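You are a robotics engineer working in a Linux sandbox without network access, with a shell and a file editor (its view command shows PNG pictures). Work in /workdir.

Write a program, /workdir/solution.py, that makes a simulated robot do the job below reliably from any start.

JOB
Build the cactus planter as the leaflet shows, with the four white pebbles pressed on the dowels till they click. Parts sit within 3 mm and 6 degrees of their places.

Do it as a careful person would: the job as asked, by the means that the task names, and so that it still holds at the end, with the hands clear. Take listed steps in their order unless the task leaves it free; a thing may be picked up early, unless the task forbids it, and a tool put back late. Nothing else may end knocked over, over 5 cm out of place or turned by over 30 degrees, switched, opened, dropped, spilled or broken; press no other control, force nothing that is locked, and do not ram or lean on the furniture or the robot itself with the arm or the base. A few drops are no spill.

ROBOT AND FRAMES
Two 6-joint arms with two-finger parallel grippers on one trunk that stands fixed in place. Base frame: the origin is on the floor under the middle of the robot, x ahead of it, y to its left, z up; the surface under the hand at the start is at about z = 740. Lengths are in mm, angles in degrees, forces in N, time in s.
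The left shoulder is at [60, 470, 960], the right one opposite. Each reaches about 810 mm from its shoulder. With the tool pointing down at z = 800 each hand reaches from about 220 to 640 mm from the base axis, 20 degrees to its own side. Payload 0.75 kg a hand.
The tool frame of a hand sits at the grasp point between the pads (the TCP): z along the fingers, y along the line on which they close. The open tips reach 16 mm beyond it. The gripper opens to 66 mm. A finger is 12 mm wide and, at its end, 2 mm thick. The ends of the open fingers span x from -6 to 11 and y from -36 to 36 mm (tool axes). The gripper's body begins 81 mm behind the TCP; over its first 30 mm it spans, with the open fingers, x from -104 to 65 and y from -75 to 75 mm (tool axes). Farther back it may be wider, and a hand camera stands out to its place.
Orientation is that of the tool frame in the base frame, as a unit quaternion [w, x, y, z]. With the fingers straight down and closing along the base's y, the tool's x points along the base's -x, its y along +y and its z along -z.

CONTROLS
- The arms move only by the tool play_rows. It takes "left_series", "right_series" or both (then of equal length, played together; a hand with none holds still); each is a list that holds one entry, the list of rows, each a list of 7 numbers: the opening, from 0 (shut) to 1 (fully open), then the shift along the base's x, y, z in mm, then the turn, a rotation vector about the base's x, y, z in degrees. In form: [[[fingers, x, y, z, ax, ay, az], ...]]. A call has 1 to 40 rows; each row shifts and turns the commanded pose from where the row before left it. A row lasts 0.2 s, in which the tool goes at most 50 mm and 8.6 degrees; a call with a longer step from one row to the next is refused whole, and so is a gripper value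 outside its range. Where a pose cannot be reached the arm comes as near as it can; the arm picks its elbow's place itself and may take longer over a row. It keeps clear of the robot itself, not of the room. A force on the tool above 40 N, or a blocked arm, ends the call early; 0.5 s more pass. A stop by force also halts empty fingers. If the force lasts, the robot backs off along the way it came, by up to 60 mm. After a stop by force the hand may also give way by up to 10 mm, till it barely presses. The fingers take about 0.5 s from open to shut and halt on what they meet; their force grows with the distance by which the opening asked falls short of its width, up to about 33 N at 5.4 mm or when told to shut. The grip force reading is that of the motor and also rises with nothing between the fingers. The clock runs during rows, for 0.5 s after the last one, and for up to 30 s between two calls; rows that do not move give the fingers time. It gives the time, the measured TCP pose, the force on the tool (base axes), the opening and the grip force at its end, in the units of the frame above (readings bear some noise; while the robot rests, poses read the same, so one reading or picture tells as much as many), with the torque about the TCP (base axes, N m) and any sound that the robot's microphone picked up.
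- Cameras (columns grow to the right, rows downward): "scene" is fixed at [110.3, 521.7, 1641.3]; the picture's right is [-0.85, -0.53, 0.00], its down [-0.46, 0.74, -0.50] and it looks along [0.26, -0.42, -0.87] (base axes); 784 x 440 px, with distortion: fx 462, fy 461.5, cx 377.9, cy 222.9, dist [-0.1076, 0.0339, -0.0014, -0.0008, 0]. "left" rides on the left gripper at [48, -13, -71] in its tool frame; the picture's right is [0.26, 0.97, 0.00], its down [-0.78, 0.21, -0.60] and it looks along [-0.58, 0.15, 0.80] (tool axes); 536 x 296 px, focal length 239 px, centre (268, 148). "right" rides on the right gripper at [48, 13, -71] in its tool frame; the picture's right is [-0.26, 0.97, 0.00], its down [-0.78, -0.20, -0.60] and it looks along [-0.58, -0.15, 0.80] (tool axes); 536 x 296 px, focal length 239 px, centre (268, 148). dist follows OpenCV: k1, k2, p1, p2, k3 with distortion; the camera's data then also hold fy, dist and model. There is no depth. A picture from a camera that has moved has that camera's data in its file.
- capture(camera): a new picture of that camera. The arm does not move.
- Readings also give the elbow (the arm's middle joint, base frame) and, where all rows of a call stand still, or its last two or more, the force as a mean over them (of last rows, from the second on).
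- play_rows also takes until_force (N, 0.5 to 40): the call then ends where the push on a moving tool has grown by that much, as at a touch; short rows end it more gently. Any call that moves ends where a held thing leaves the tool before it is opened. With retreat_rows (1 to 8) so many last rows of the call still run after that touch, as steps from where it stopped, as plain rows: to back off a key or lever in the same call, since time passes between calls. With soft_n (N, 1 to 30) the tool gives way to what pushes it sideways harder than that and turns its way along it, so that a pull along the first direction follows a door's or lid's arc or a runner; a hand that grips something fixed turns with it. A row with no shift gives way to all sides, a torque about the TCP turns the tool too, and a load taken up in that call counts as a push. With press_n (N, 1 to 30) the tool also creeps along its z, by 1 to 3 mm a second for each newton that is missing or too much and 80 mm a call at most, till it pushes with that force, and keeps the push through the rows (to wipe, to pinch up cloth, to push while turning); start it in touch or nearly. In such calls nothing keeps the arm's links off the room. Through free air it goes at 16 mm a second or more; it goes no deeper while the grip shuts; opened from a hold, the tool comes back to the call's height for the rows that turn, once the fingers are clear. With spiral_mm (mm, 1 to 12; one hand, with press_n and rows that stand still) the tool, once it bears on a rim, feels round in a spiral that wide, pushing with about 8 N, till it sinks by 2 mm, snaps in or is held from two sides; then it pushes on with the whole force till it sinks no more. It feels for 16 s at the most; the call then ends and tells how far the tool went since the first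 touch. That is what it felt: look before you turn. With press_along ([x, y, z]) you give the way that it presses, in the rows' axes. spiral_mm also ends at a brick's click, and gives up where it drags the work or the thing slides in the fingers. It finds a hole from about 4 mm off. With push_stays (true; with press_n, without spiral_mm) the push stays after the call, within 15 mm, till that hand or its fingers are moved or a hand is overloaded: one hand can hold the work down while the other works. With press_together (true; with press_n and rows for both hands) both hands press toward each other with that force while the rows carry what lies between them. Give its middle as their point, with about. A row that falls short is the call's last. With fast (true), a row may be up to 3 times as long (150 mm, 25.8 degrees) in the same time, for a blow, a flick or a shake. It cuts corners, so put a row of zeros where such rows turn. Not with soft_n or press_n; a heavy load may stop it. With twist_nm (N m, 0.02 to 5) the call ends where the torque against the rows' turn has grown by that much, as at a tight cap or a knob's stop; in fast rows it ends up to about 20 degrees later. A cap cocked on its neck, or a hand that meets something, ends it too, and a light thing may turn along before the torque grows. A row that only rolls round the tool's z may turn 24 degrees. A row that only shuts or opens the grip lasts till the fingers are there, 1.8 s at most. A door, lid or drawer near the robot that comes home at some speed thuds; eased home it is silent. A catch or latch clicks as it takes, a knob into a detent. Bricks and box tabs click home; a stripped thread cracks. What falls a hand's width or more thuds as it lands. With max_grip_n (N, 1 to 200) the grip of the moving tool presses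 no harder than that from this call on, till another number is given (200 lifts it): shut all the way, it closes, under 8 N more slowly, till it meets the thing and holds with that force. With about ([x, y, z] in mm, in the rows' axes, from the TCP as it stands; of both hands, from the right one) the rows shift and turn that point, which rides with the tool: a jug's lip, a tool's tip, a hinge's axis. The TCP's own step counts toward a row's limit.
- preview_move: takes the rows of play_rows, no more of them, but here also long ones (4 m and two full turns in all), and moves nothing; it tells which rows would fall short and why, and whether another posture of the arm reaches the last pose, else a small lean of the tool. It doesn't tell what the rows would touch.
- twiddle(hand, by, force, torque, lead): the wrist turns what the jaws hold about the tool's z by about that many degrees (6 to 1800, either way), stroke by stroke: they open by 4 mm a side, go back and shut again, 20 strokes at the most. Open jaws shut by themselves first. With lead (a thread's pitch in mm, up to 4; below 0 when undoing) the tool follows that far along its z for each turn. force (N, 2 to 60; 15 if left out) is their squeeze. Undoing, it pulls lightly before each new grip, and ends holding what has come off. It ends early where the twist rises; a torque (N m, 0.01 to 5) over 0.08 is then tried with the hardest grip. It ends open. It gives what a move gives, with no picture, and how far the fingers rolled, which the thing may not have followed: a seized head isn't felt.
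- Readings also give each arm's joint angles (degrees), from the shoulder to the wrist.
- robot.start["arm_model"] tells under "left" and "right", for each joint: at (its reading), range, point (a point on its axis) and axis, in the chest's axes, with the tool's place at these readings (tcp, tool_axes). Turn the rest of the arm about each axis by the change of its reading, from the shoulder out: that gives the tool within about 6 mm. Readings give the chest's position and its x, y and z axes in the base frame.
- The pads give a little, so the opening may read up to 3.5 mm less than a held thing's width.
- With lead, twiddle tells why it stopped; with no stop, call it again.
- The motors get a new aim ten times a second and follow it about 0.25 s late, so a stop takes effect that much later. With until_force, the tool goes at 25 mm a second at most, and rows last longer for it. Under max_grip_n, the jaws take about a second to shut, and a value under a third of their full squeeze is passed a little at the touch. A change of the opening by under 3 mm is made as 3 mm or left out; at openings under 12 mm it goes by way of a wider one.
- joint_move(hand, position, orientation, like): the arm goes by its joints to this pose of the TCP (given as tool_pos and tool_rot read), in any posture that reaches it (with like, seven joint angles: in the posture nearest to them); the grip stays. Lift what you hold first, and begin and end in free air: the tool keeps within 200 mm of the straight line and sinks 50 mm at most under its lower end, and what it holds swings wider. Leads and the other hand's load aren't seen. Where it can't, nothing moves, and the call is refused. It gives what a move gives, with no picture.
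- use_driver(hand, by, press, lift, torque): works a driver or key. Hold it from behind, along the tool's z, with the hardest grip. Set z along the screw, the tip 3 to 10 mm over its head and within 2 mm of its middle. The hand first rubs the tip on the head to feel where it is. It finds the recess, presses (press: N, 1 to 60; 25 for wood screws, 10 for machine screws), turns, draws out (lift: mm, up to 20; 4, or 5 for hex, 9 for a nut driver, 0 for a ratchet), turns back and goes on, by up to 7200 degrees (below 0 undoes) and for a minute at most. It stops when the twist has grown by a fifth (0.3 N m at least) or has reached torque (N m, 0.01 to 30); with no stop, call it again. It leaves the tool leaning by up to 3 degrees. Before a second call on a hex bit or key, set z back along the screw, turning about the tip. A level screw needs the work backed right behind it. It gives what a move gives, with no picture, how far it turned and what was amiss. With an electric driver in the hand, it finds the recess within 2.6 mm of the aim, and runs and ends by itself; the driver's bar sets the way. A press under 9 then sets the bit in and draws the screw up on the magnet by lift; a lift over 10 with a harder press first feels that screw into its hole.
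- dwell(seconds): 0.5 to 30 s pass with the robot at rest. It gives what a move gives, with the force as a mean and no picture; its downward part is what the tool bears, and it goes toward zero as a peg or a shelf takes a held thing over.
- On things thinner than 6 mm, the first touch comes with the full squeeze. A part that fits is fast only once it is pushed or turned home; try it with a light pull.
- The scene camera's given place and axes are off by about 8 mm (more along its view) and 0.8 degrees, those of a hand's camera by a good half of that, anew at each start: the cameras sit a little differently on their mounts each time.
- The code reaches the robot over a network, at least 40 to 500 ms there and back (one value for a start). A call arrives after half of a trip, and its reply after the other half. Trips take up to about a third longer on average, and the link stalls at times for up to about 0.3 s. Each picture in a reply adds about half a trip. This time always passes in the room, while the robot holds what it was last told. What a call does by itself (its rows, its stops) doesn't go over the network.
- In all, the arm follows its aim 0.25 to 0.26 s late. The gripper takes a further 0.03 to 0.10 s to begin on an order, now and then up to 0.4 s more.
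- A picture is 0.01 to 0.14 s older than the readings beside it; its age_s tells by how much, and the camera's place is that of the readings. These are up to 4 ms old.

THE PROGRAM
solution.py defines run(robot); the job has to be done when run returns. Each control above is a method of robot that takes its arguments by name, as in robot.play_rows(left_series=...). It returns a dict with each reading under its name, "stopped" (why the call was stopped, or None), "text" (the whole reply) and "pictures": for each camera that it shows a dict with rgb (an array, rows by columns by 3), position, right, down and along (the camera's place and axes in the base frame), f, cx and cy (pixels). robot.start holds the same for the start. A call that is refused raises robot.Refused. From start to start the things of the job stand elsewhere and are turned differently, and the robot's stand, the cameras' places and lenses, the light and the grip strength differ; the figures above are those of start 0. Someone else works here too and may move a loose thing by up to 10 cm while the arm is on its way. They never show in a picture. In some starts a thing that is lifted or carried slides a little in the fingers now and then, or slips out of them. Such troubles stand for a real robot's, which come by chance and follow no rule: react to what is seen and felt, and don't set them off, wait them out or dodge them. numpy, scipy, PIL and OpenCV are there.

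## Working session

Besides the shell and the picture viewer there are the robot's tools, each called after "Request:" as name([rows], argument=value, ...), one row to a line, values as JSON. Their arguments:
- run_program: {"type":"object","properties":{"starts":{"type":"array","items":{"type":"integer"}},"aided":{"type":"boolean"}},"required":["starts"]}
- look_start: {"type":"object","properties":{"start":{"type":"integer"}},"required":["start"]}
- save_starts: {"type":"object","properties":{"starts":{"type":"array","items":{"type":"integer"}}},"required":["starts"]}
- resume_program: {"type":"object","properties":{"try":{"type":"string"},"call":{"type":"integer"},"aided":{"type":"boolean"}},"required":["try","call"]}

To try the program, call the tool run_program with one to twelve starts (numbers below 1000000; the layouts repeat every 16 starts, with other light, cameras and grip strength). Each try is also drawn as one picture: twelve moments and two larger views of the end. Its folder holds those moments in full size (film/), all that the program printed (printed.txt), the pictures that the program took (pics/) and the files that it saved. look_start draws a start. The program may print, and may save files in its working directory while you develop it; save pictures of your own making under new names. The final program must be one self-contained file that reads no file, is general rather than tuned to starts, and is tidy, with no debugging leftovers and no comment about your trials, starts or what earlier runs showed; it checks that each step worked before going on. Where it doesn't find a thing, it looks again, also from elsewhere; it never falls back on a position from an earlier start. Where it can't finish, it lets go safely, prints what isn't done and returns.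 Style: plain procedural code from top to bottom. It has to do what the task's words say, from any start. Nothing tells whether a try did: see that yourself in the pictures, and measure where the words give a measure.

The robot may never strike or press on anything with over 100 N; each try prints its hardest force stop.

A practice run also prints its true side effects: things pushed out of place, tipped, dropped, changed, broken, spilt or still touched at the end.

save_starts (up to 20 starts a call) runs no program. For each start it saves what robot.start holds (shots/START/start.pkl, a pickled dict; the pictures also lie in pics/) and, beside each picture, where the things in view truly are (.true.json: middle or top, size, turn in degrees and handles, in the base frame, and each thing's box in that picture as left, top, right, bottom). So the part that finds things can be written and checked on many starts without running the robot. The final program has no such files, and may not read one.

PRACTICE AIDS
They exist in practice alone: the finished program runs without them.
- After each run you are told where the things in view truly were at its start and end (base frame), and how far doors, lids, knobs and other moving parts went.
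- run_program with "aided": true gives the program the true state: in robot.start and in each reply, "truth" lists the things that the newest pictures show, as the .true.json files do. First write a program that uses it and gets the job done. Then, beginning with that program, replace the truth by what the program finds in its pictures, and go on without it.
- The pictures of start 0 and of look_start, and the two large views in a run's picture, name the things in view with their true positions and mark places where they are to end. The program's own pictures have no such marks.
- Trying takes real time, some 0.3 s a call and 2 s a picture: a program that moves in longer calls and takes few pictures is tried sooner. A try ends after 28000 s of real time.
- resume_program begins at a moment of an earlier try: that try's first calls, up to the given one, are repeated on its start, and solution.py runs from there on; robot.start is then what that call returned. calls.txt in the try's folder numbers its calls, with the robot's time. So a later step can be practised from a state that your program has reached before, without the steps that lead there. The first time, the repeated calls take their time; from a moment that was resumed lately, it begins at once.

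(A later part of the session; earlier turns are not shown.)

View /workdir/v/a.png

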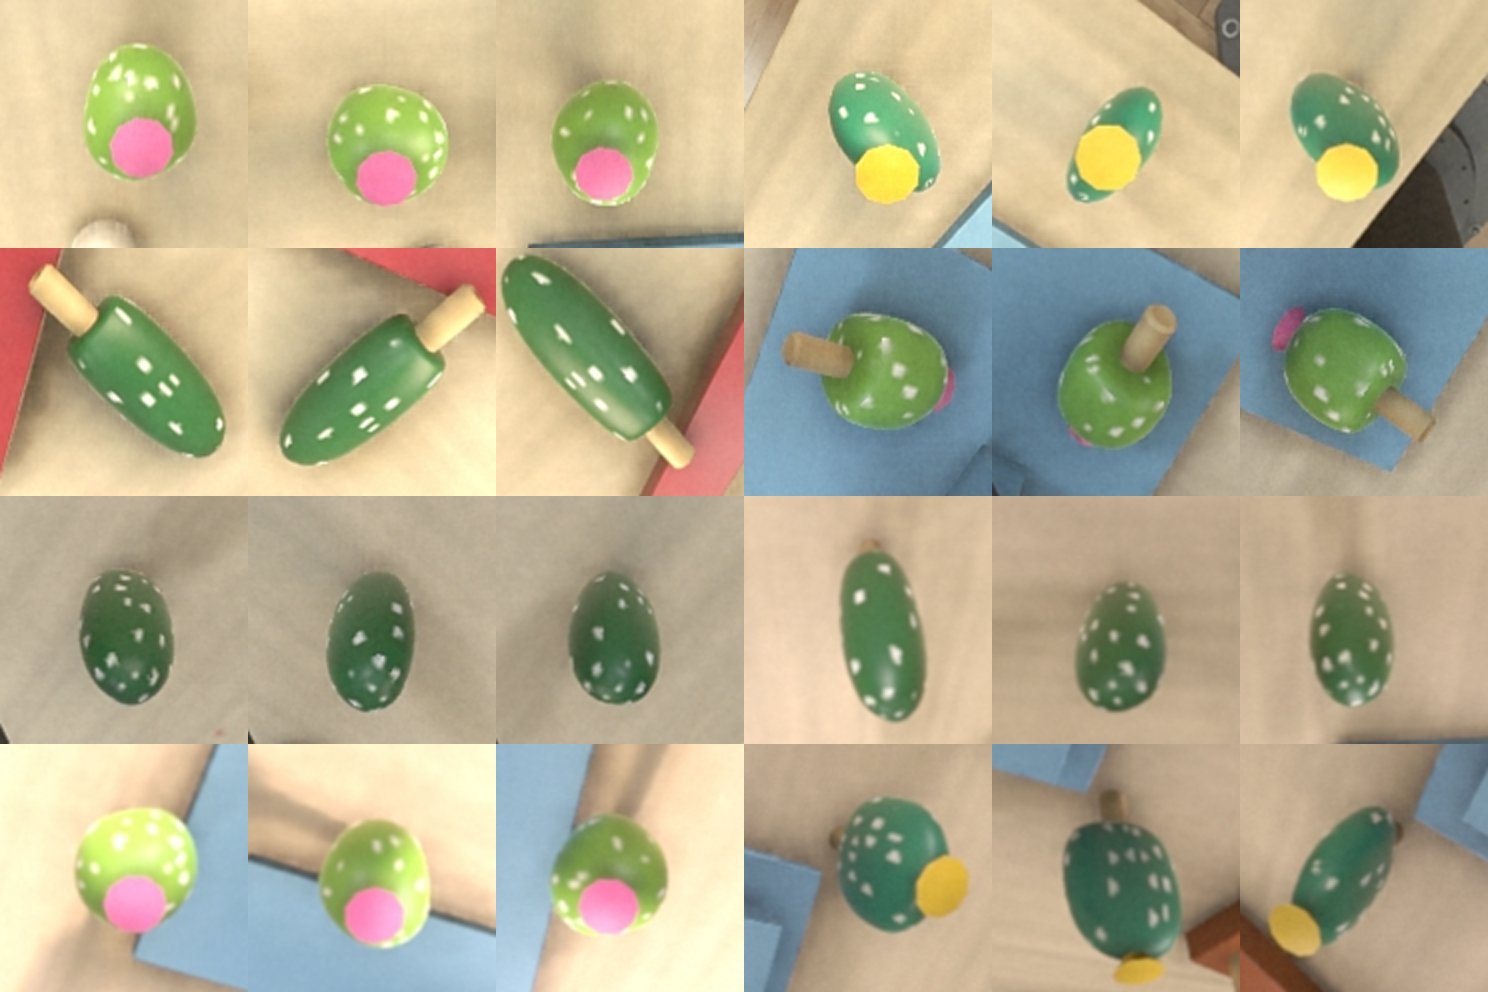

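```bash
cd /workdir && ls && wc -l src/*.py && cat src/p1*.py src/p2*.py src/p3*.py
```

```text
__pycache__
ba0.py
boxfit.py
build.sh
closeups.py
dev.py
devlog.py
ev.sh
evalfind.py
geo0.py
kin0.py
labels.py
layouts.py
pics
pics.py
planter.py
plot.py
replay.py
runs
shapefit.py
shots
solution.py
src
start0
survey_opt.py
t.py
t2.py
t3.py
t4.py
t5.py
tail_dev.py
tail_exp.py
tail_survey.py
trk0.py
v
  143 src/p1_geometry.py
  120 src/p2_shapes.py
  148 src/p3_motion.py
  351 src/p4_vision.py
  250 src/p5_find.py
  263 src/p6_plan.py
  105 src/p7_look.py
  173 src/p8_handle.py
 1553 total
"""Builds the cactus planter: slats over the dowels, pebbles, gravel bed, cacti.

The hand cameras first survey the table. These pictures calibrate both arms and show
where the parts lie. Each part is then looked at from nearby, taken, put in its place
and checked. Lengths are in mm, angles in radians, poses are 4 x 4 matrices.
"""
from copy import copy
from types import SimpleNamespace

import cv2
import numpy as np
from scipy.spatial import ConvexHull
from scipy.spatial.transform import Rotation

cv2.setNumThreads(1)

DEG = np.pi / 180
TABLE = 740.0
HANDS = ("left", "right")
SIDE = {"left": -1, "right": 1}
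UP = np.array([0.0, 0.0, 1.0])


def say(*words): #dev
    with open("dev.txt", "a") as f: print(*[np.round(w, 2) if isinstance(w, (float, np.ndarray, list)) else w for w in words], file=f) #dev
class Trouble(Exception):
    """A step did not work out."""


# ---------------------------------------------------------------- poses

def turn(axis, angle):
    """The pose that turns about x, y or z (axis 0, 1 or 2); angle may be an array."""
    angle = np.asarray(angle, float)
    out = np.tile(np.eye(4), angle.shape + (1, 1))
    i, j = (axis + 1) % 3, (axis + 2) % 3
    out[..., i, i] = out[..., j, j] = np.cos(angle)
    out[..., j, i] = np.sin(angle)
    out[..., i, j] = -np.sin(angle)
    return out


def shift(x=0.0, y=0.0, z=0.0):
    out = np.eye(4)
    out[:3, 3] = x, y, z
    return out


def nudge(step):
    """The pose given by a rotation vector and a shift."""
    out = shift(*step[3:])
    out[:3, :3] = cv2.Rodrigues(np.array(step[:3], float))[0]
    return out


def pose_from(axes, place):
    out = shift(*place)
    out[:3, :3] = Rotation.from_matrix(axes).as_matrix()
    return out


def step_of(pose):
    """The inverse of nudge."""
    return np.r_[Rotation.from_matrix(pose[:3, :3]).as_rotvec(), pose[:3, 3]]


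def inverse(pose):
    return np.linalg.inv(pose)


def apply(pose, points):
    return np.asarray(points, float) @ pose[:3, :3].T + pose[:3, 3]


def length(vectors):
    return np.linalg.norm(vectors, axis=-1)


def yaw_of(pose):
    return np.arctan2(pose[1, 0], pose[0, 0])


def lean_of(pose):
    """The angle between the pose's z axis and the vertical."""
    return np.arccos(np.clip(pose[2, 2], -1, 1))


def flat_pose(x, y, z, yaw):
    return shift(x, y, z) @ turn(2, yaw)


# ---------------------------------------------------------------- the arms

ELBOW_AHEAD = 59.55
WRIST_TO_TCP = 199.7
TOOL_DOWN = turn(1, np.pi)
JOINT_LOW = np.array([-170, -100, 17, -150, 12, -168]) * DEG
JOINT_HIGH = np.array([170, 68.5, 160, 150, 120, 168]) * DEG
PAD_X = 3.0
TIP_Z = 16.0
FULL_OPENING = 66.0


def stated_build(hand):
    """An arm's geometry as its readings assume it; mount is the camera's pose in the tool frame."""
    side = SIDE[hand]
    axes = np.array([[-0.2564 * side, 0.9666, 0.0], [-0.7757, -0.2060 * side, -0.5967],
                     [-0.5768, -0.1528 * side, 0.8025]])
    return SimpleNamespace(side=side, shoulder=shift(60, -470 * side, 960), upper=300.0, fore=300.0,
                           offsets=np.zeros(6), mount=pose_from(axes.T, (48.15, 12.85 * side, -71.15)))


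def arm_links(build, joints):
    """The frames after each of the six joints."""
    angles = np.moveaxis(joints + build.offsets, -1, 0)
    links = [build.shoulder @ turn(2, build.side * angles[0])]
    links.append(links[-1] @ turn(1, angles[1]))
    links.append(links[-1] @ shift(ELBOW_AHEAD, 0, build.upper) @ turn(1, angles[2] - np.pi / 2))
    links.append(links[-1] @ shift(build.fore) @ turn(0, build.side * angles[3]))
    links.append(links[-1] @ turn(1, angles[4]))
    links.append(links[-1] @ turn(0, build.side * angles[5]))
    return links


def tool_at(build, joints):
    return arm_links(build, joints)[-1] @ shift(WRIST_TO_TCP) @ turn(1, np.pi / 2)


def joints_for(build, tool):
    """Joint readings for one or many tool poses; a pose out of reach gives a straight arm."""
    tool = inverse(build.shoulder) @ tool
    wrist = tool[..., :3, 3] - WRIST_TO_TCP * tool[..., :3, 2]
    heading = np.arctan2(wrist[..., 1], wrist[..., 0])
    rise = np.arctan2(wrist[..., 2], length(wrist[..., :2]))
    span, upper, fore = length(wrist), np.hypot(ELBOW_AHEAD, build.upper), build.fore
    over = np.arccos(np.clip((upper**2 + span**2 - fore**2) / (2 * upper * span), -1, 1))
    under = np.arccos(np.clip((fore**2 + span**2 - upper**2) / (2 * fore * span), -1, 1))
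    lift = np.arctan2(build.upper, ELBOW_AHEAD) - rise - over
    rest = turn(1, rise - under) @ turn(2, -heading) @ tool @ turn(1, -np.pi / 2)
    return np.stack([build.side * heading, lift, np.pi / 2 + under - rise - lift,
                     build.side * np.arctan2(rest[..., 1, 0], -rest[..., 2, 0]),
                     np.arccos(np.clip(rest[..., 0, 0], -1, 1)),
                     build.side * np.arctan2(rest[..., 0, 1], rest[..., 0, 2])], -1) - build.offsets


# ---------------------------------------------------------------- shapes

PLATE = 17.0
SLAT = 13.0
DOWEL_TOP = 67.0
DOWELS = np.array([[83.0, 38.0], [83.0, -38.0], [-83.0, 38.0], [-83.0, -38.0]])
BED = (140.0, 50.0, 52.0)
HOLE_PITCH = 46.0
STEM = 16.0
PEBBLE = 20.0


def solid(corners, colour, rounding=0.0):
    """A convex piece: its face planes, and points along its edges with the faces that meet there."""
    corners = np.array(corners, float)
    hull = ConvexHull(corners)
    normals = hull.equations[:, :3]
    points, ways, faces = [], [], []
    for i, triangle in enumerate(hull.simplices):
        for k, j in enumerate(hull.neighbors[i]):
            if j > i and normals[i] @ normals[j] < 0.99999:
                start, end = corners[np.delete(triangle, k)]
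                count = int(np.ceil(length(end - start) / 4))
                points += [start + (end - start) * (n + 0.5) / count for n in range(count)]
                ways += [(end - start) / count] * count
                faces += [normals[[i, j]]] * count
    centre = (corners.max(0) + corners.min(0)) / 2
    return SimpleNamespace(colour=colour, corners=corners[hull.vertices], centre=centre, rounding=rounding,
                           radius=length(corners - centre).max(),
                           planes=np.unique(hull.equations.round(5), axis=0),
                           points=np.array(points), ways=np.array(ways), faces=np.array(faces))


def circle(count):
    angles = np.arange(count) * 2 * np.pi / count
    return np.c_[np.cos(angles), np.sin(angles), np.zeros(count)]


def block(size, colour, at=(0, 0, 0), rounding=0.6):
    signs = np.array([[x, y, z] for x in (-1, 1) for y in (-1, 1) for z in (-1, 1)])
    return solid(signs * np.array(size) / 2 + at, colour, rounding)


def turned(profile, colour, at=(0, 0, 0), oval=1.0, count=16):
    """A piece as from a lathe, given by pairs of height and radius."""
    rings = [circle(count) * [radius, radius * oval, 0] + height * UP for height, radius in profile]
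    return solid(np.vstack(rings) + at, colour)


def hole(x, y, z, radius=4.6):
    """The rim of a hole in a level face."""
    rim = circle(16) * radius
    return SimpleNamespace(colour="hole", corners=rim + [x, y, z], centre=np.array([x, y, z], float),
                           radius=radius, rounding=0.0, planes=None, points=rim + [x, y, z],
                           ways=np.cross(UP, rim) * np.pi / 8, faces=np.tile([UP, -UP], (16, 1, 1)))


def slat_shape(size, colour):
    return [block((size, 22, SLAT), colour, rounding=1.2)] + [
        hole(end * (size / 2 - 12), 0, face * SLAT / 2) for end in (-1, 1) for face in (-1, 1)]


def cactus_shape(width, depth, height, colour, flower=None):
    outline = [(-1, 0.45), (-0.9, 0.66), (-0.7, 0.85), (-0.4, 0.97), (0, 1), (0.4, 0.93),
               (0.7, 0.74), (0.9, 0.47), (1, 0.18)]
    body = turned([(z * height / 2, r * width / 2) for z, r in outline], colour, oval=depth / width)
    pieces = [body, turned([(-STEM, 3.8), (0, 3.8)], "wood", at=(0, 0, -height / 2), count=12)]
    if flower:
        pieces.append(turned([(0, 5), (2.5, 7)], flower, at=(0, 0, height / 2), count=12))
    return pieces


SHAPES = {
    "slat board": [block((260, 240, 8), "blue")],
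    "cactus board": [block((230, 210, 8), "blue"), block((200, 30, 18), "rail", at=(0, 74.5, 13))],
    "base": [block((196, 106, PLATE - 2.6), "orange", at=(0, 0, 1.3))] + [
        turned([(PLATE, 4), (DOWEL_TOP - 1.5, 4), (DOWEL_TOP, 3)], "wood", at=(x, y, -PLATE / 2), count=12)
        for x, y in DOWELS],
    "long slat": slat_shape(190, "dark"),
    "short slat": slat_shape(100, "red"),
    "pebble": [turned([(-10, 8.6), (-7, 10.8), (-3, 11.8), (3, 11.8), (7, 10.8), (10, 8.6)], "white"),
               hole(0, 0, -PEBBLE / 2, 4.4)],
    "bed": [block(BED, "grey")] + [hole(n * HOLE_PITCH, 0, BED[2] / 2) for n in (-1, 0, 1)],
    "round cactus": cactus_shape(31, 29, 32, "lime", "pink"),
    "tall cactus": cactus_shape(24, 21, 55, "green"),
    "flat cactus": cactus_shape(33, 18, 44, "teal", "yellow"),
}
CORNERS = {kind: np.vstack([piece.corners for piece in pieces]) for kind, pieces in SHAPES.items()}


def finger_shape(side):
    """One finger of the shut gripper, from rows of z and the spans in x and y there."""
    rows = [(15.5, (-1.5, 7.5), (0, 2.6)), (-17, (-11, 15), (2.2, 15.5)), (-36, (-20, 19.5), (5.5, 22.5)),
            (-48, (-24, 27), (6, 28)), (-85, (-20, 20), (5, 25))]
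    return [solid([[x, side * y, z] for z, xs, ys in pair for x in xs for y in ys], "black")
            for pair in zip(rows, rows[1:])]


COLOURS = sorted({piece.colour for pieces in SHAPES.values() for piece in pieces})
FINGERS = {side: finger_shape(side) for side in (-1, 1)}


def hit_distances(piece, pose, eye, rays, swell=0.0):
    """How many ray lengths from the eye each ray enters the piece; infinite where it misses."""
    out = np.full(len(rays), np.inf)
    towards = apply(pose, piece.centre) - eye
    along = rays @ towards
    near = towards @ towards - along**2 / (rays**2).sum(1) < (piece.radius + 2 * abs(swell)) ** 2
    if piece.planes is None or not near.any():
        return out
    normals = piece.planes[:, :3] @ pose[:3, :3].T
    gaps = normals @ (eye - pose[:3, 3]) + piece.planes[:, 3] - swell
    rates = rays[near] @ normals.T + 1e-9
    crossings = -gaps / rates
    enter = np.where(rates < 0, crossings, -np.inf).max(1)
    leave = np.where(rates > 0, crossings, np.inf).min(1)
    out[near] = np.where((enter < leave) & (leave > 0), enter, np.inf)
    return out


# ---------------------------------------------------------------- moving

FRICTION = np.array([0.3, 0.85, 0.45, 0.12, 0.12, 0.3]) * DEG
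STICKY = np.array([0, 1, 0, 0, 0, 1])  # joints that are left leaning on their friction after a move
NIMBLE = [1, 3, 4, 5]  # joints that make the fine steps
NOD = np.array([0, 0.5, 0, 0, 0, 0]) * DEG
PARKED = np.array([-18, -14, 107, 0, 87, -18]) * DEG


def new_arm(hand):
    """joints are as read, aim is what the motors were last told, lead the part of it that overcomes friction."""
    return SimpleNamespace(hand=hand, stated=stated_build(hand), true=stated_build(hand), joints=None, aim=None,
                           lead=np.zeros(6), order=FULL_OPENING, opening=FULL_OPENING, held=None)


def tool_of(arm):
    return tool_at(arm.true, arm.joints)


def note(world, reply):
    for hand, arm in world.arms.items():
        axes = Rotation.from_quat(np.roll(reply[hand + "_tool_rot"], -1)).as_matrix()
        arm.joints = joints_for(arm.stated, pose_from(axes, reply[hand + "_tool_pos"]))
        arm.opening = reply[hand + "_gripper_width"]
    return reply


def aim_for(joints):
    """The aim at which these joints rest in the middle of their friction, against gravity."""
    sag = np.zeros(np.shape(joints))
    sag[..., 1] = -0.65 - 1.25 * np.sin(joints[..., 1])
    sag[..., 2] = -0.57
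    sag[..., 3] = 0.45 * np.sin(joints[..., 3])
    sag[..., 4] = -0.3 * np.sin(joints[..., 1] + joints[..., 2] + joints[..., 4])
    return joints + sag * DEG


def play(world, arm, aims, **options):
    """Sends the motors through these aims, one a row, and returns the last reply."""
    rows = []
    for aim in aims:
        before, after = tool_at(arm.stated, np.array([arm.aim, aim]))
        move = after[:3, 3] - before[:3, 3]
        spin = step_of(after @ inverse(before))[:3] / DEG
        parts = int(max(length(move) / 49, length(spin) / 8.4)) + 1
        rows += [np.r_[arm.order / FULL_OPENING, move / parts, spin / parts].tolist()] * parts
        arm.aim = aim
    for first in range(0, len(rows), 40):
        series = {arm.hand + "_series": [rows[first:first + 40]]}
        reply = note(world, world.robot.play_rows(**series, **options))
        if reply["stopped"]:
            say("STOPPED", reply["stopped"]) #dev
            anchor(world, arm, arm.joints)
            break
    return reply


def anchor(world, arm, joints):
    """Goes to these joints by an absolute move, after which the aim is known exactly."""
    arm.aim, arm.lead = aim_for(joints), np.zeros(6)
    tool = tool_at(arm.stated, arm.aim)
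    note(world, world.robot.joint_move(
        hand=arm.hand, position=tool[:3, 3].tolist(),
        orientation=np.roll(Rotation.from_matrix(tool[:3, :3]).as_quat(), 1).tolist(),
        like=np.insert(arm.aim / DEG, 2, 0).tolist()))


def densely(waypoints, count=12):
    return np.vstack([waypoints[0]] + [np.linspace(a, b, count + 1)[1:] for a, b in zip(waypoints, waypoints[1:])])


def glide(world, arm, waypoints, pace=36.0):
    """Goes through joint waypoints at pace mm a row, pushing each joint through its friction."""
    path = densely([arm.joints, *waypoints])
    tools = tool_at(arm.stated, path)
    shifts = length(np.diff(tools[:, :3, 3], axis=0))
    turns = length(np.diff(tools[:, :3, :3], axis=0).reshape(-1, 9)) / np.sqrt(2)
    effort = np.r_[0, np.cumsum(np.maximum(shifts, turns / DEG * 4.7) / pace + 1e-9)]
    count = int(effort[-1]) + 3
    speeds = np.minimum(2.5, np.minimum(np.arange(count) + 1, count - np.arange(count)))
    marks = np.r_[0, np.cumsum(speeds)] / speeds.sum() * effort[-1]
    stops = np.column_stack([np.interp(marks, effort, angles) for angles in path.T])
    push = np.tanh(np.diff(stops, axis=0) / speeds[:, None] * speeds.sum() / FRICTION * 3) * FRICTION
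    aims = aim_for(stops[1:]) + push
    arm.lead = push[-1] * STICKY
    return play(world, arm, [*aims, aims[-1], aim_for(stops[-1]) + arm.lead])


def between(start, end, share):
    """The pose this share of the straight way from start to end."""
    pose = nudge(np.r_[step_of(end @ inverse(start))[:3] * share, 0, 0, 0]) @ start
    pose[:3, 3] = start[:3, 3] + share * (end[:3, 3] - start[:3, 3])
    return pose


def line(arm, start, end):
    """Joint waypoints on the straight way between two tool poses."""
    step = step_of(inverse(start) @ end)
    shares = np.linspace(0, 1, int(max(length(step[3:]) / 12, length(step[:3]) / (4 * DEG))) + 2)[1:]
    tools = np.array([between(start, end, share) for share in shares])
    return np.clip(joints_for(arm.true, tools), JOINT_LOW - DEG, JOINT_HIGH + DEG)


def slide(world, arm, tool, pace=10.0):
    return glide(world, arm, line(arm, tool_of(arm), tool), pace)


def twists(frame, origin):
    """How turns about and shifts along a frame's axes move a body, as seen at the origin."""
    axes = frame[:3, :3]
    return np.block([[axes, np.zeros((3, 3))], [np.cross(axes.T, origin - frame[:3, 3]).T, axes]])


def joint_twists(build, joints, origin):
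    return np.column_stack([twists(link, origin)[:, axis] * (1 if axis == 1 else build.side)
                            for link, axis in zip(arm_links(build, joints), (2, 1, 1, 0, 1, 0))])


def miss(arm, tool, point):
    """The turn and the shift, of a point of the tool frame, that are lacking to the wanted tool pose."""
    now = tool_of(arm)
    return np.r_[step_of(tool @ inverse(now))[:3], apply(tool, point) - apply(now, point)]


def inch(world, arm, tool, point, rows=1):
    """A fine step, never upward, that brings a point of the tool frame to its place; the tool may lean a little for it.

    The motors ignore very small changes, so the step begins with a nod that stays within the shoulder's friction."""
    weights = np.array([25, 25, 100, 1, 1, 1])
    wanted = miss(arm, tool, point) * [0.7, 0.7, 0.7, 0.7, 0.7, 1]
    wanted[5] = min(wanted[5], 0)
    moves = joint_twists(arm.true, arm.joints, apply(tool_of(arm), point))[:, NIMBLE]
    step = np.zeros(6)
    step[NIMBLE] = np.linalg.lstsq(moves * weights[:, None], wanted * weights, rcond=None)[0]
    lead = arm.lead.copy()
    lead[1] = max(lead[1], 0.75 * FRICTION[1])
    if abs(step[5]) > 0.2 * DEG:
        lead[5] = 0.75 * FRICTION[5] * np.sign(step[5])
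    aims = arm.aim + lead - arm.lead + np.outer(np.arange(1, rows + 1) / rows, step)
    arm.lead = lead
    return play(world, arm, [aims[0] - NOD, *aims, aims[-1]])


def set_opening(world, arm, opening):
    arm.order = min(opening, FULL_OPENING)
    return play(world, arm, [arm.aim] * 2)
```

```bash
cd /workdir && cat src/p4*.py
```

```text
# ---------------------------------------------------------------- what is known

ARM_DOUBT = np.r_[np.array([1.0, 0.6, 0.8, 2.4, 1.5, 2.0]) * DEG,  # joint offsets
                  np.full(3, 0.4 * DEG), 4, 4, 4,  # camera mount
                  np.full(3, 0.25 * DEG), 4, 3, 2,  # shoulder
                  1, 1]  # upper arm and forearm
VIEW_DOUBT = np.r_[np.full(3, 0.06 * DEG), np.full(3, 0.25)]
SIZE_DOUBT = 0.3  # how far a whole outline may lie outside or inside the shape
GLARE = 0.12  # pixels by which the bright side of an edge spreads over the dark side


def new_world(robot):
    """The unknowns are both arms' calibration and every thing's pose.

    spread is their covariance, drift how far they have been moved since it was last updated."""
    doubt = np.r_[ARM_DOUBT, ARM_DOUBT, np.ones(6 * 22)]
    world = SimpleNamespace(robot=robot, arms={hand: new_arm(hand) for hand in HANDS}, things=[],
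                            spread=np.diag(doubt**2), drift=np.zeros(len(doubt)), clutter=np.full((1, 1), TABLE))
    for i, arm in enumerate(world.arms.values()):
        arm.slot = slice(20 * i, 20 * i + 20)
    note(world, robot.start)
    return world


def doubts(across, height, lean, yaw):
    """Standard deviations of a pose, from mm and degrees."""
    return np.array([lean * DEG, lean * DEG, yaw * DEG, across, across, height])


def loosen(world, thing, doubt):
    """Forgets how well the thing's pose was known."""
    world.spread[thing.slot, :] = world.spread[:, thing.slot] = world.drift[thing.slot] = 0
    world.spread[thing.slot, thing.slot] = np.diag(doubt**2)


def add_thing(world, kind, pose, doubt):
    """A thing's pose is given in the frame of its holder: the room, an arm's tool or another thing."""
    first = min(set(range(40, len(world.spread), 6)) - {thing.slot.start for thing in world.things})
    thing = SimpleNamespace(kind=kind, pose=pose, holder=None, slot=slice(first, first + 6))
    world.things.append(thing)
    loosen(world, thing, doubt)
    return thing


def holder_frame(thing, view=None):
    if thing.holder is None:
        return np.eye(4)
    if not hasattr(thing.holder, "hand"):
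        return pose_of(thing.holder, view)
    if view is not None and view.arm is thing.holder:
        return tool_at(view.arm.true, view.joints)
    return tool_of(thing.holder)


def pose_of(thing, view=None):
    return holder_frame(thing, view) @ thing.pose


# ---------------------------------------------------------------- pictures

def new_view(arm, picture):
    camera = pose_from(np.array([picture[way] for way in ("right", "down", "along")]).T, picture["position"])
    return SimpleNamespace(arm=arm, joints=joints_for(arm.stated, camera @ inverse(arm.stated.mount)),
                           opening=arm.opening, rgb=np.ascontiguousarray(picture["rgb"], np.uint8),
                           focus=picture["f"], middle=np.array([picture["cx"], picture["cy"]]) - 0.5)


def camera_of(view):
    return tool_at(view.arm.true, view.joints) @ view.arm.true.mount


def pixels_of(view, camera, points):
    """Where points show in the picture; those behind the camera fall far outside it."""
    seen = (points - camera[:3, 3]) @ camera[:3, :3]
    pixels = seen[..., :2] / np.maximum(seen[..., 2:], 1) * view.focus + view.middle
    return np.where(seen[..., 2:] > 15, pixels, -1e4)


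def pixel_rays(view, camera, stride):
    rows, columns = np.mgrid[0:view.rgb.shape[0]:stride, 0:view.rgb.shape[1]:stride]
    pixels = np.c_[columns.ravel(), rows.ravel()] + (stride - 1) / 2
    return np.c_[(pixels - view.middle) / view.focus, np.ones(len(pixels))] @ camera[:3, :3].T, rows.shape


def sample(image, pixels):
    """The image's values at an array of pixels with two leading axes; 0 outside it."""
    pixels = np.clip(pixels, -100, 2000).astype(np.float32)
    return cv2.remap(image, pixels[..., 0], pixels[..., 1], cv2.INTER_LINEAR)


def mask_fingers(view, margin=1.0):
    """view.clear becomes 1 where the fingers leave the picture free."""
    rays, shape = pixel_rays(view, view.arm.true.mount, 4)
    clear = np.ones(len(rays), np.float32)
    for side, pieces in FINGERS.items():
        for piece in pieces:
            hits = hit_distances(piece, shift(y=side * view.opening / 2), view.arm.true.mount[:3, 3], rays, margin)
            clear[np.isfinite(hits)] = 0
    view.clear = cv2.resize(clear.reshape(shape), view.rgb.shape[1::-1])


# hue in degrees, its tolerance, and the least saturation
HUES = {"blue": (152, 32, 0.16), "orange": (-37, 17, 0.36), "red": (2, 17, 0.3), "pink": (29, 13, 0.35),
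        "yellow": (-83, 12, 0.42), "lime": (-107, 12, 0.27), "green": (-127, 13, 0.24), "teal": (-151, 14, 0.22),
        "wood": (-60, 14, 0.31)}


def ramp(values, zero, one):
    return np.clip((values - zero) / (one - zero), 0, 1)


def table_colour(views):
    """The colour that the bare table has in one camera."""
    grid = np.stack(np.meshgrid(np.arange(320, 620, 8), np.arange(-500, 500, 8), [TABLE]), -1)[:, :, 0]
    colours = []
    for view in views:
        pixels = pixels_of(view, camera_of(view), grid)
        colours.append(sample(view.rgb, pixels)[sample(view.clear, pixels) > 0.99])
    colours = np.concatenate(colours).astype(float) + 1
    warmth = colours[:, 0] / colours[:, 2]
    colours = colours[(warmth > 1.08) & (warmth < 1.7) & (colours[:, 1] > 90)]
    if len(colours) < 500:
        raise Trouble("the table is not to be seen")
    unclipped = colours[colours.max(1) < 250]
    return np.median(unclipped if len(unclipped) > 200 else colours, 0)


def paint(view):
    """view.maps tells for each colour how much each pixel looks like it, from 0 to 255."""
    smooth = cv2.GaussianBlur(view.rgb.astype(np.float32), (0, 0), 0.7)
    red, green, blue = cv2.split(np.log(smooth / view.arm.table_colour.astype(np.float32) + 0.04))
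    across, upward = red - green + 0.09, blue - green - 0.17
    hue, saturation = np.degrees(np.arctan2(upward, across)), np.hypot(across, upward)
    light = np.maximum(red, np.maximum(green, blue - 0.17))
    maps = {name: ramp(abs((hue - middle + 180) % 360 - 180), 1.3 * width, 0.7 * width)
            * ramp(saturation, 0.8 * least, 1.2 * least) for name, (middle, width, least) in HUES.items()}
    maps["blue"] *= ramp(light, -1.1, -0.7)
    maps["dark"] = np.maximum(ramp(light, -0.45, -0.75) * (1 - maps["orange"]), maps["red"])
    maps["white"] = ramp(saturation, 0.18, 0.09) * ramp(light, -0.6, -0.3)
    table = ramp(np.hypot(red - green, blue - green), 0.12, 0.06) * ramp(light, -0.8, -0.5)
    maps["pebble"] = 0.4 * maps["white"] + 0.6 * ramp(blue, -0.4, 0.6)
    maps["bare"] = np.maximum(table, ramp(smooth[..., 1], 235, 248))
    grain = cv2.GaussianBlur(abs(green - cv2.medianBlur(green, 5)), (0, 0), 4)
    maps["gravel"] = ramp(grain, 0.006, 0.018) * ramp(cv2.GaussianBlur(saturation, (0, 0), 3), 0.3, 0.22) \
        * ramp(cv2.GaussianBlur(light, (0, 0), 3), -0.7, -0.4)
    view.maps = {name: (values * 255).astype(np.uint8) for name, values in maps.items()}


# ---------------------------------------------------------------- fitting outlines

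def hidden(world, view, eye, points):
    """Which points lie behind a known thing."""
    out = np.zeros(len(points), bool)
    for thing in world.things:
        pose = pose_of(thing, view)
        for piece in SHAPES[thing.kind]:
            out |= hit_distances(piece, pose, eye, points - eye, -0.3) < 0.995
    return out


def outline(world, view, things):
    """Visible points on the outlines of the things, with the outward direction in the picture."""
    camera = camera_of(view)
    eye = camera[:3, 3]
    parts = []
    for number, thing in enumerate(things):
        pose = pose_of(thing, view)
        local_eye = apply(inverse(pose), eye)
        for piece in SHAPES[thing.kind]:
            facing = np.einsum("nij,nj->ni", piece.faces, local_eye - piece.points) > 0
            rim = facing[:, 0] != facing[:, 1]
            points, ways = piece.points[rim], piece.ways[rim]
            outward = np.cross(ways, points - local_eye)
            outward *= (np.sign(((points - piece.centre) * outward).sum(1)) / length(outward))[:, None]
            points = points + piece.rounding * (outward - piece.faces[rim].sum(1))
            parts.append((np.full(len(points), number), np.full(len(points), COLOURS.index(piece.colour)), points,
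                          apply(pose, points), ways @ pose[:3, :3].T, outward @ pose[:3, :3].T))
    owner, colour, local, points, ways, outward = map(np.concatenate, zip(*parts))
    pixels = pixels_of(view, camera, points)
    keep = sample(view.clear, pixels[None])[0] > 0.5
    keep[keep] = ~hidden(world, view, eye, points[keep])
    normals = (outward @ camera[:3, :3])[:, :2]
    span = np.minimum(length(pixels_of(view, camera, points + ways) - pixels), 20)
    scale = view.focus / length(points - eye)
    return SimpleNamespace(owner=owner[keep], colour=colour[keep], local=local[keep], pixels=pixels[keep],
                           normals=normals[keep] / length(normals[keep])[:, None], span=span[keep], scale=scale[keep])


def find_edges(world, view, things, reach):
    """Looks up to reach pixels to both sides of each outline point for the true edge.

    Far searches go by where the piece's colour ends, near ones by the sharpest change there."""
    edges = outline(world, view, things)
    rows = np.arange(len(edges.owner))
    edges.off, edges.trust = np.zeros(len(rows)), np.zeros(len(rows))
    if not len(rows):
        return edges
    stride, width = max(0.5, reach / 12), 5
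    steps = int(reach / stride) + width + 1
    offsets = np.arange(-steps, steps + 1) * stride
    inner = slice(width, -width)
    lines = edges.pixels[:, None] + edges.normals[:, None] * offsets[:, None]
    beside = edges.normals[:, None, ::-1] * [1, -1]
    colours = sum(sample(view.rgb, lines + beside * k).astype(np.float32) for k in (-1, 0, 1)) / 3
    change = (np.roll(colours, -1, 1) - np.roll(colours, 1, 1))[:, inner]
    contrast = length(change)
    ends = np.zeros(contrast.shape, np.float32)
    for index in np.unique(edges.colour):
        name, own = COLOURS[index], edges.colour == index
        if name == "hole":
            contrast[own] = np.maximum(change[own].sum(2), 0) / np.sqrt(3)
        if name in view.maps:
            step = np.r_[np.ones(width), 0, -np.ones(width)][None] / width / 255
            ends[own] = cv2.filter2D(sample(view.maps[name], lines[own]), cv2.CV_32F, step)[:, inner]
        else:
            ends[own] = np.minimum(contrast[own] / 40, 1)
    clear = cv2.erode(sample(view.clear, lines), np.ones((1, 7)))[:, inner] > 0.6
    signal = ends if reach > 4 else contrast
    peaks = (signal >= np.roll(signal, 1, 1)) & (signal >= np.roll(signal, -1, 1)) & clear
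    peaks[:, [0, -1]] = False
    strength = peaks * (ends if reach > 4 else contrast * np.clip(ends + 0.2, 0, 1))
    best = np.clip((strength * np.exp(-0.5 * (offsets[inner] / reach) ** 2)).argmax(1), 1, signal.shape[1] - 2)
    low, peak, high = (signal[rows, best + k] for k in (-1, 0, 1))
    edges.off = offsets[inner][best] + stride * np.clip((high - low) / (4 * peak - 2 * low - 2 * high + 1e-3), -1, 1)
    edges.off += GLARE * np.sign(change[rows, best].sum(1))
    edges.trust = ramp(strength[rows, best], *((0.2, 0.6) if reach > 4 else (1.5, 7)))
    edges.span *= clear[:, clear.shape[1] // 2]
    return edges


def influence(world, view, thing, origin):
    """How each unknown, and last the view's own error, moves the thing against the camera."""
    arm = view.arm
    out = np.zeros((6, len(world.spread) + 6))
    out[:, -6:] = twists(camera_of(view), origin)
    own = out[:, arm.slot]
    own[:, 6:12] = -out[:, -6:]
    while True:
        frame = holder_frame(thing, view).copy()
        frame[:3, 3] = pose_of(thing, view)[:3, 3]
        out[:, thing.slot] = twists(frame, origin)
        if thing.holder is None or hasattr(thing.holder, "hand"):
            break
        thing = thing.holder
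    if thing.holder is arm:
        out[:, -6:] = 0
        return out
    links = arm_links(arm.true, view.joints)
    own[:, :6] = -joint_twists(arm.true, view.joints, origin)
    own[:, 12:18] = -twists(arm.true.shoulder, origin)
    own[3:, 18:] = -np.c_[links[1][:3, 2], links[2][:3, 0]]
    return out


def misfits(view, camera, pose, edges, rows):
    """How far outline points lie outside their edges, and how that grows as the thing moves."""
    points = apply(pose, edges.local[rows])
    seen = (points - camera[:3, 3]) @ camera[:3, :3]
    normals = edges.normals[rows]
    slopes = seen[:, :2] / seen[:, 2:]
    errors = ((slopes * view.focus + view.middle - edges.pixels[rows]) * normals).sum(1) - edges.off[rows]
    pull = (np.c_[normals, -(normals * slopes).sum(1)] * view.focus / seen[:, 2:]) @ camera[:3, :3].T
    return errors, np.c_[np.cross(points - pose[:3, 3], pull), pull]


def solve_out(matrix, vector, doubt):
    """Normal equations without their last unknowns, which have this doubt."""
    n = len(matrix) - len(doubt)
    gain = np.linalg.solve(matrix[n:, n:] + np.diag(doubt**-2.0), matrix[n:, :n]).T
    return matrix[:n, :n] - gain @ matrix[n:, :n], vector[:n] - gain @ vector[n:]


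def view_equations(world, view, things, edges, blur):
    camera = camera_of(view)
    size = len(world.spread) + 6
    matrix, vector = np.zeros((size, size)), np.zeros(size)
    for number, thing in enumerate(things):
        rows = (edges.owner == number) & (edges.trust > 0)
        if rows.sum() < 4:
            continue
        pose = pose_of(thing, view)
        errors, slopes = misfits(view, camera, pose, edges, rows)
        weights = edges.trust[rows] * np.minimum(edges.span[rows] / 3, 1) / (1 + (errors / (1.6 * blur)) ** 2) ** 2 / blur**2
        holes = edges.colour[rows] == COLOURS.index("hole")
        slopes = np.c_[slopes, slopes, edges.scale[rows] * holes, edges.scale[rows] * ~holes]
        shape_doubt = np.r_[np.full(3, 0.1 / length(CORNERS[thing.kind]).max()), np.full(3, 0.1), SIZE_DOUBT, SIZE_DOUBT]
        small, side = solve_out(slopes.T @ (slopes * weights[:, None]), slopes.T @ (weights * errors), shape_doubt)
        moves = influence(world, view, thing, pose[:3, 3])
        matrix += moves.T @ small @ moves
        vector += moves.T @ side
    return solve_out(matrix, vector, VIEW_DOUBT)


def take_step(world, step):
    world.drift += step
    for arm in world.arms.values():
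        build, change = arm.true, step[arm.slot]
        build.offsets = build.offsets + change[:6]
        build.mount = build.mount @ nudge(change[6:12])
        build.shoulder = build.shoulder @ nudge(change[12:18])
        build.upper += change[18]
        build.fore += change[19]
    for thing in world.things:
        place = thing.pose[:3, 3] + step[thing.slot][3:]
        thing.pose = nudge(step[thing.slot]) @ thing.pose
        thing.pose[:3, 3] = place


def adjust(world, views, things, reaches, learn=True):
    """Fits the calibration and the things' poses to the edges in the views, from coarse to fine."""
    prior = np.linalg.inv(world.spread)
    for reach in reaches:
        found = [find_edges(world, view, things, reach) for view in views]
        for blur in (reach / 2, reach / 3):
            matrix, vector = prior.copy(), prior @ world.drift
            for view, edges in zip(views, found):
                more_matrix, more_vector = view_equations(world, view, things, edges, blur)
                matrix += more_matrix
                vector += more_vector
            take_step(world, -np.linalg.solve(matrix, vector))
    if learn:
        spread = np.linalg.inv(matrix)
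        world.spread = (spread + spread.T) / 2
        world.drift[:] = 0


def support(world, views, thing):
    """The length, in pixels, of the thing's visible outline, and the share of it that lies on edges."""
    seen = matched = 0.0
    for view in views:
        edges = find_edges(world, view, [thing], 2.5)
        seen += edges.span.sum()
        matched += (edges.span * edges.trust * ramp(abs(edges.off) / np.maximum(1, 0.7 * edges.scale), 1.6, 0.6)).sum()
    return seen, matched / max(seen, 1)


def snapshot(world):
    return (world.spread.copy(), world.drift.copy(), [(arm, copy(arm.true)) for arm in world.arms.values()],
            [(thing, thing.pose, thing.holder) for thing in world.things])


def restore(world, saved):
    spread, drift, builds, things = saved
    world.spread, world.drift = spread.copy(), drift.copy()
    world.things = [thing for thing, _, _ in things]
    for arm, build in builds:
        arm.true = copy(build)
    for thing, pose, holder in things:
        thing.pose, thing.holder = pose, holder
```

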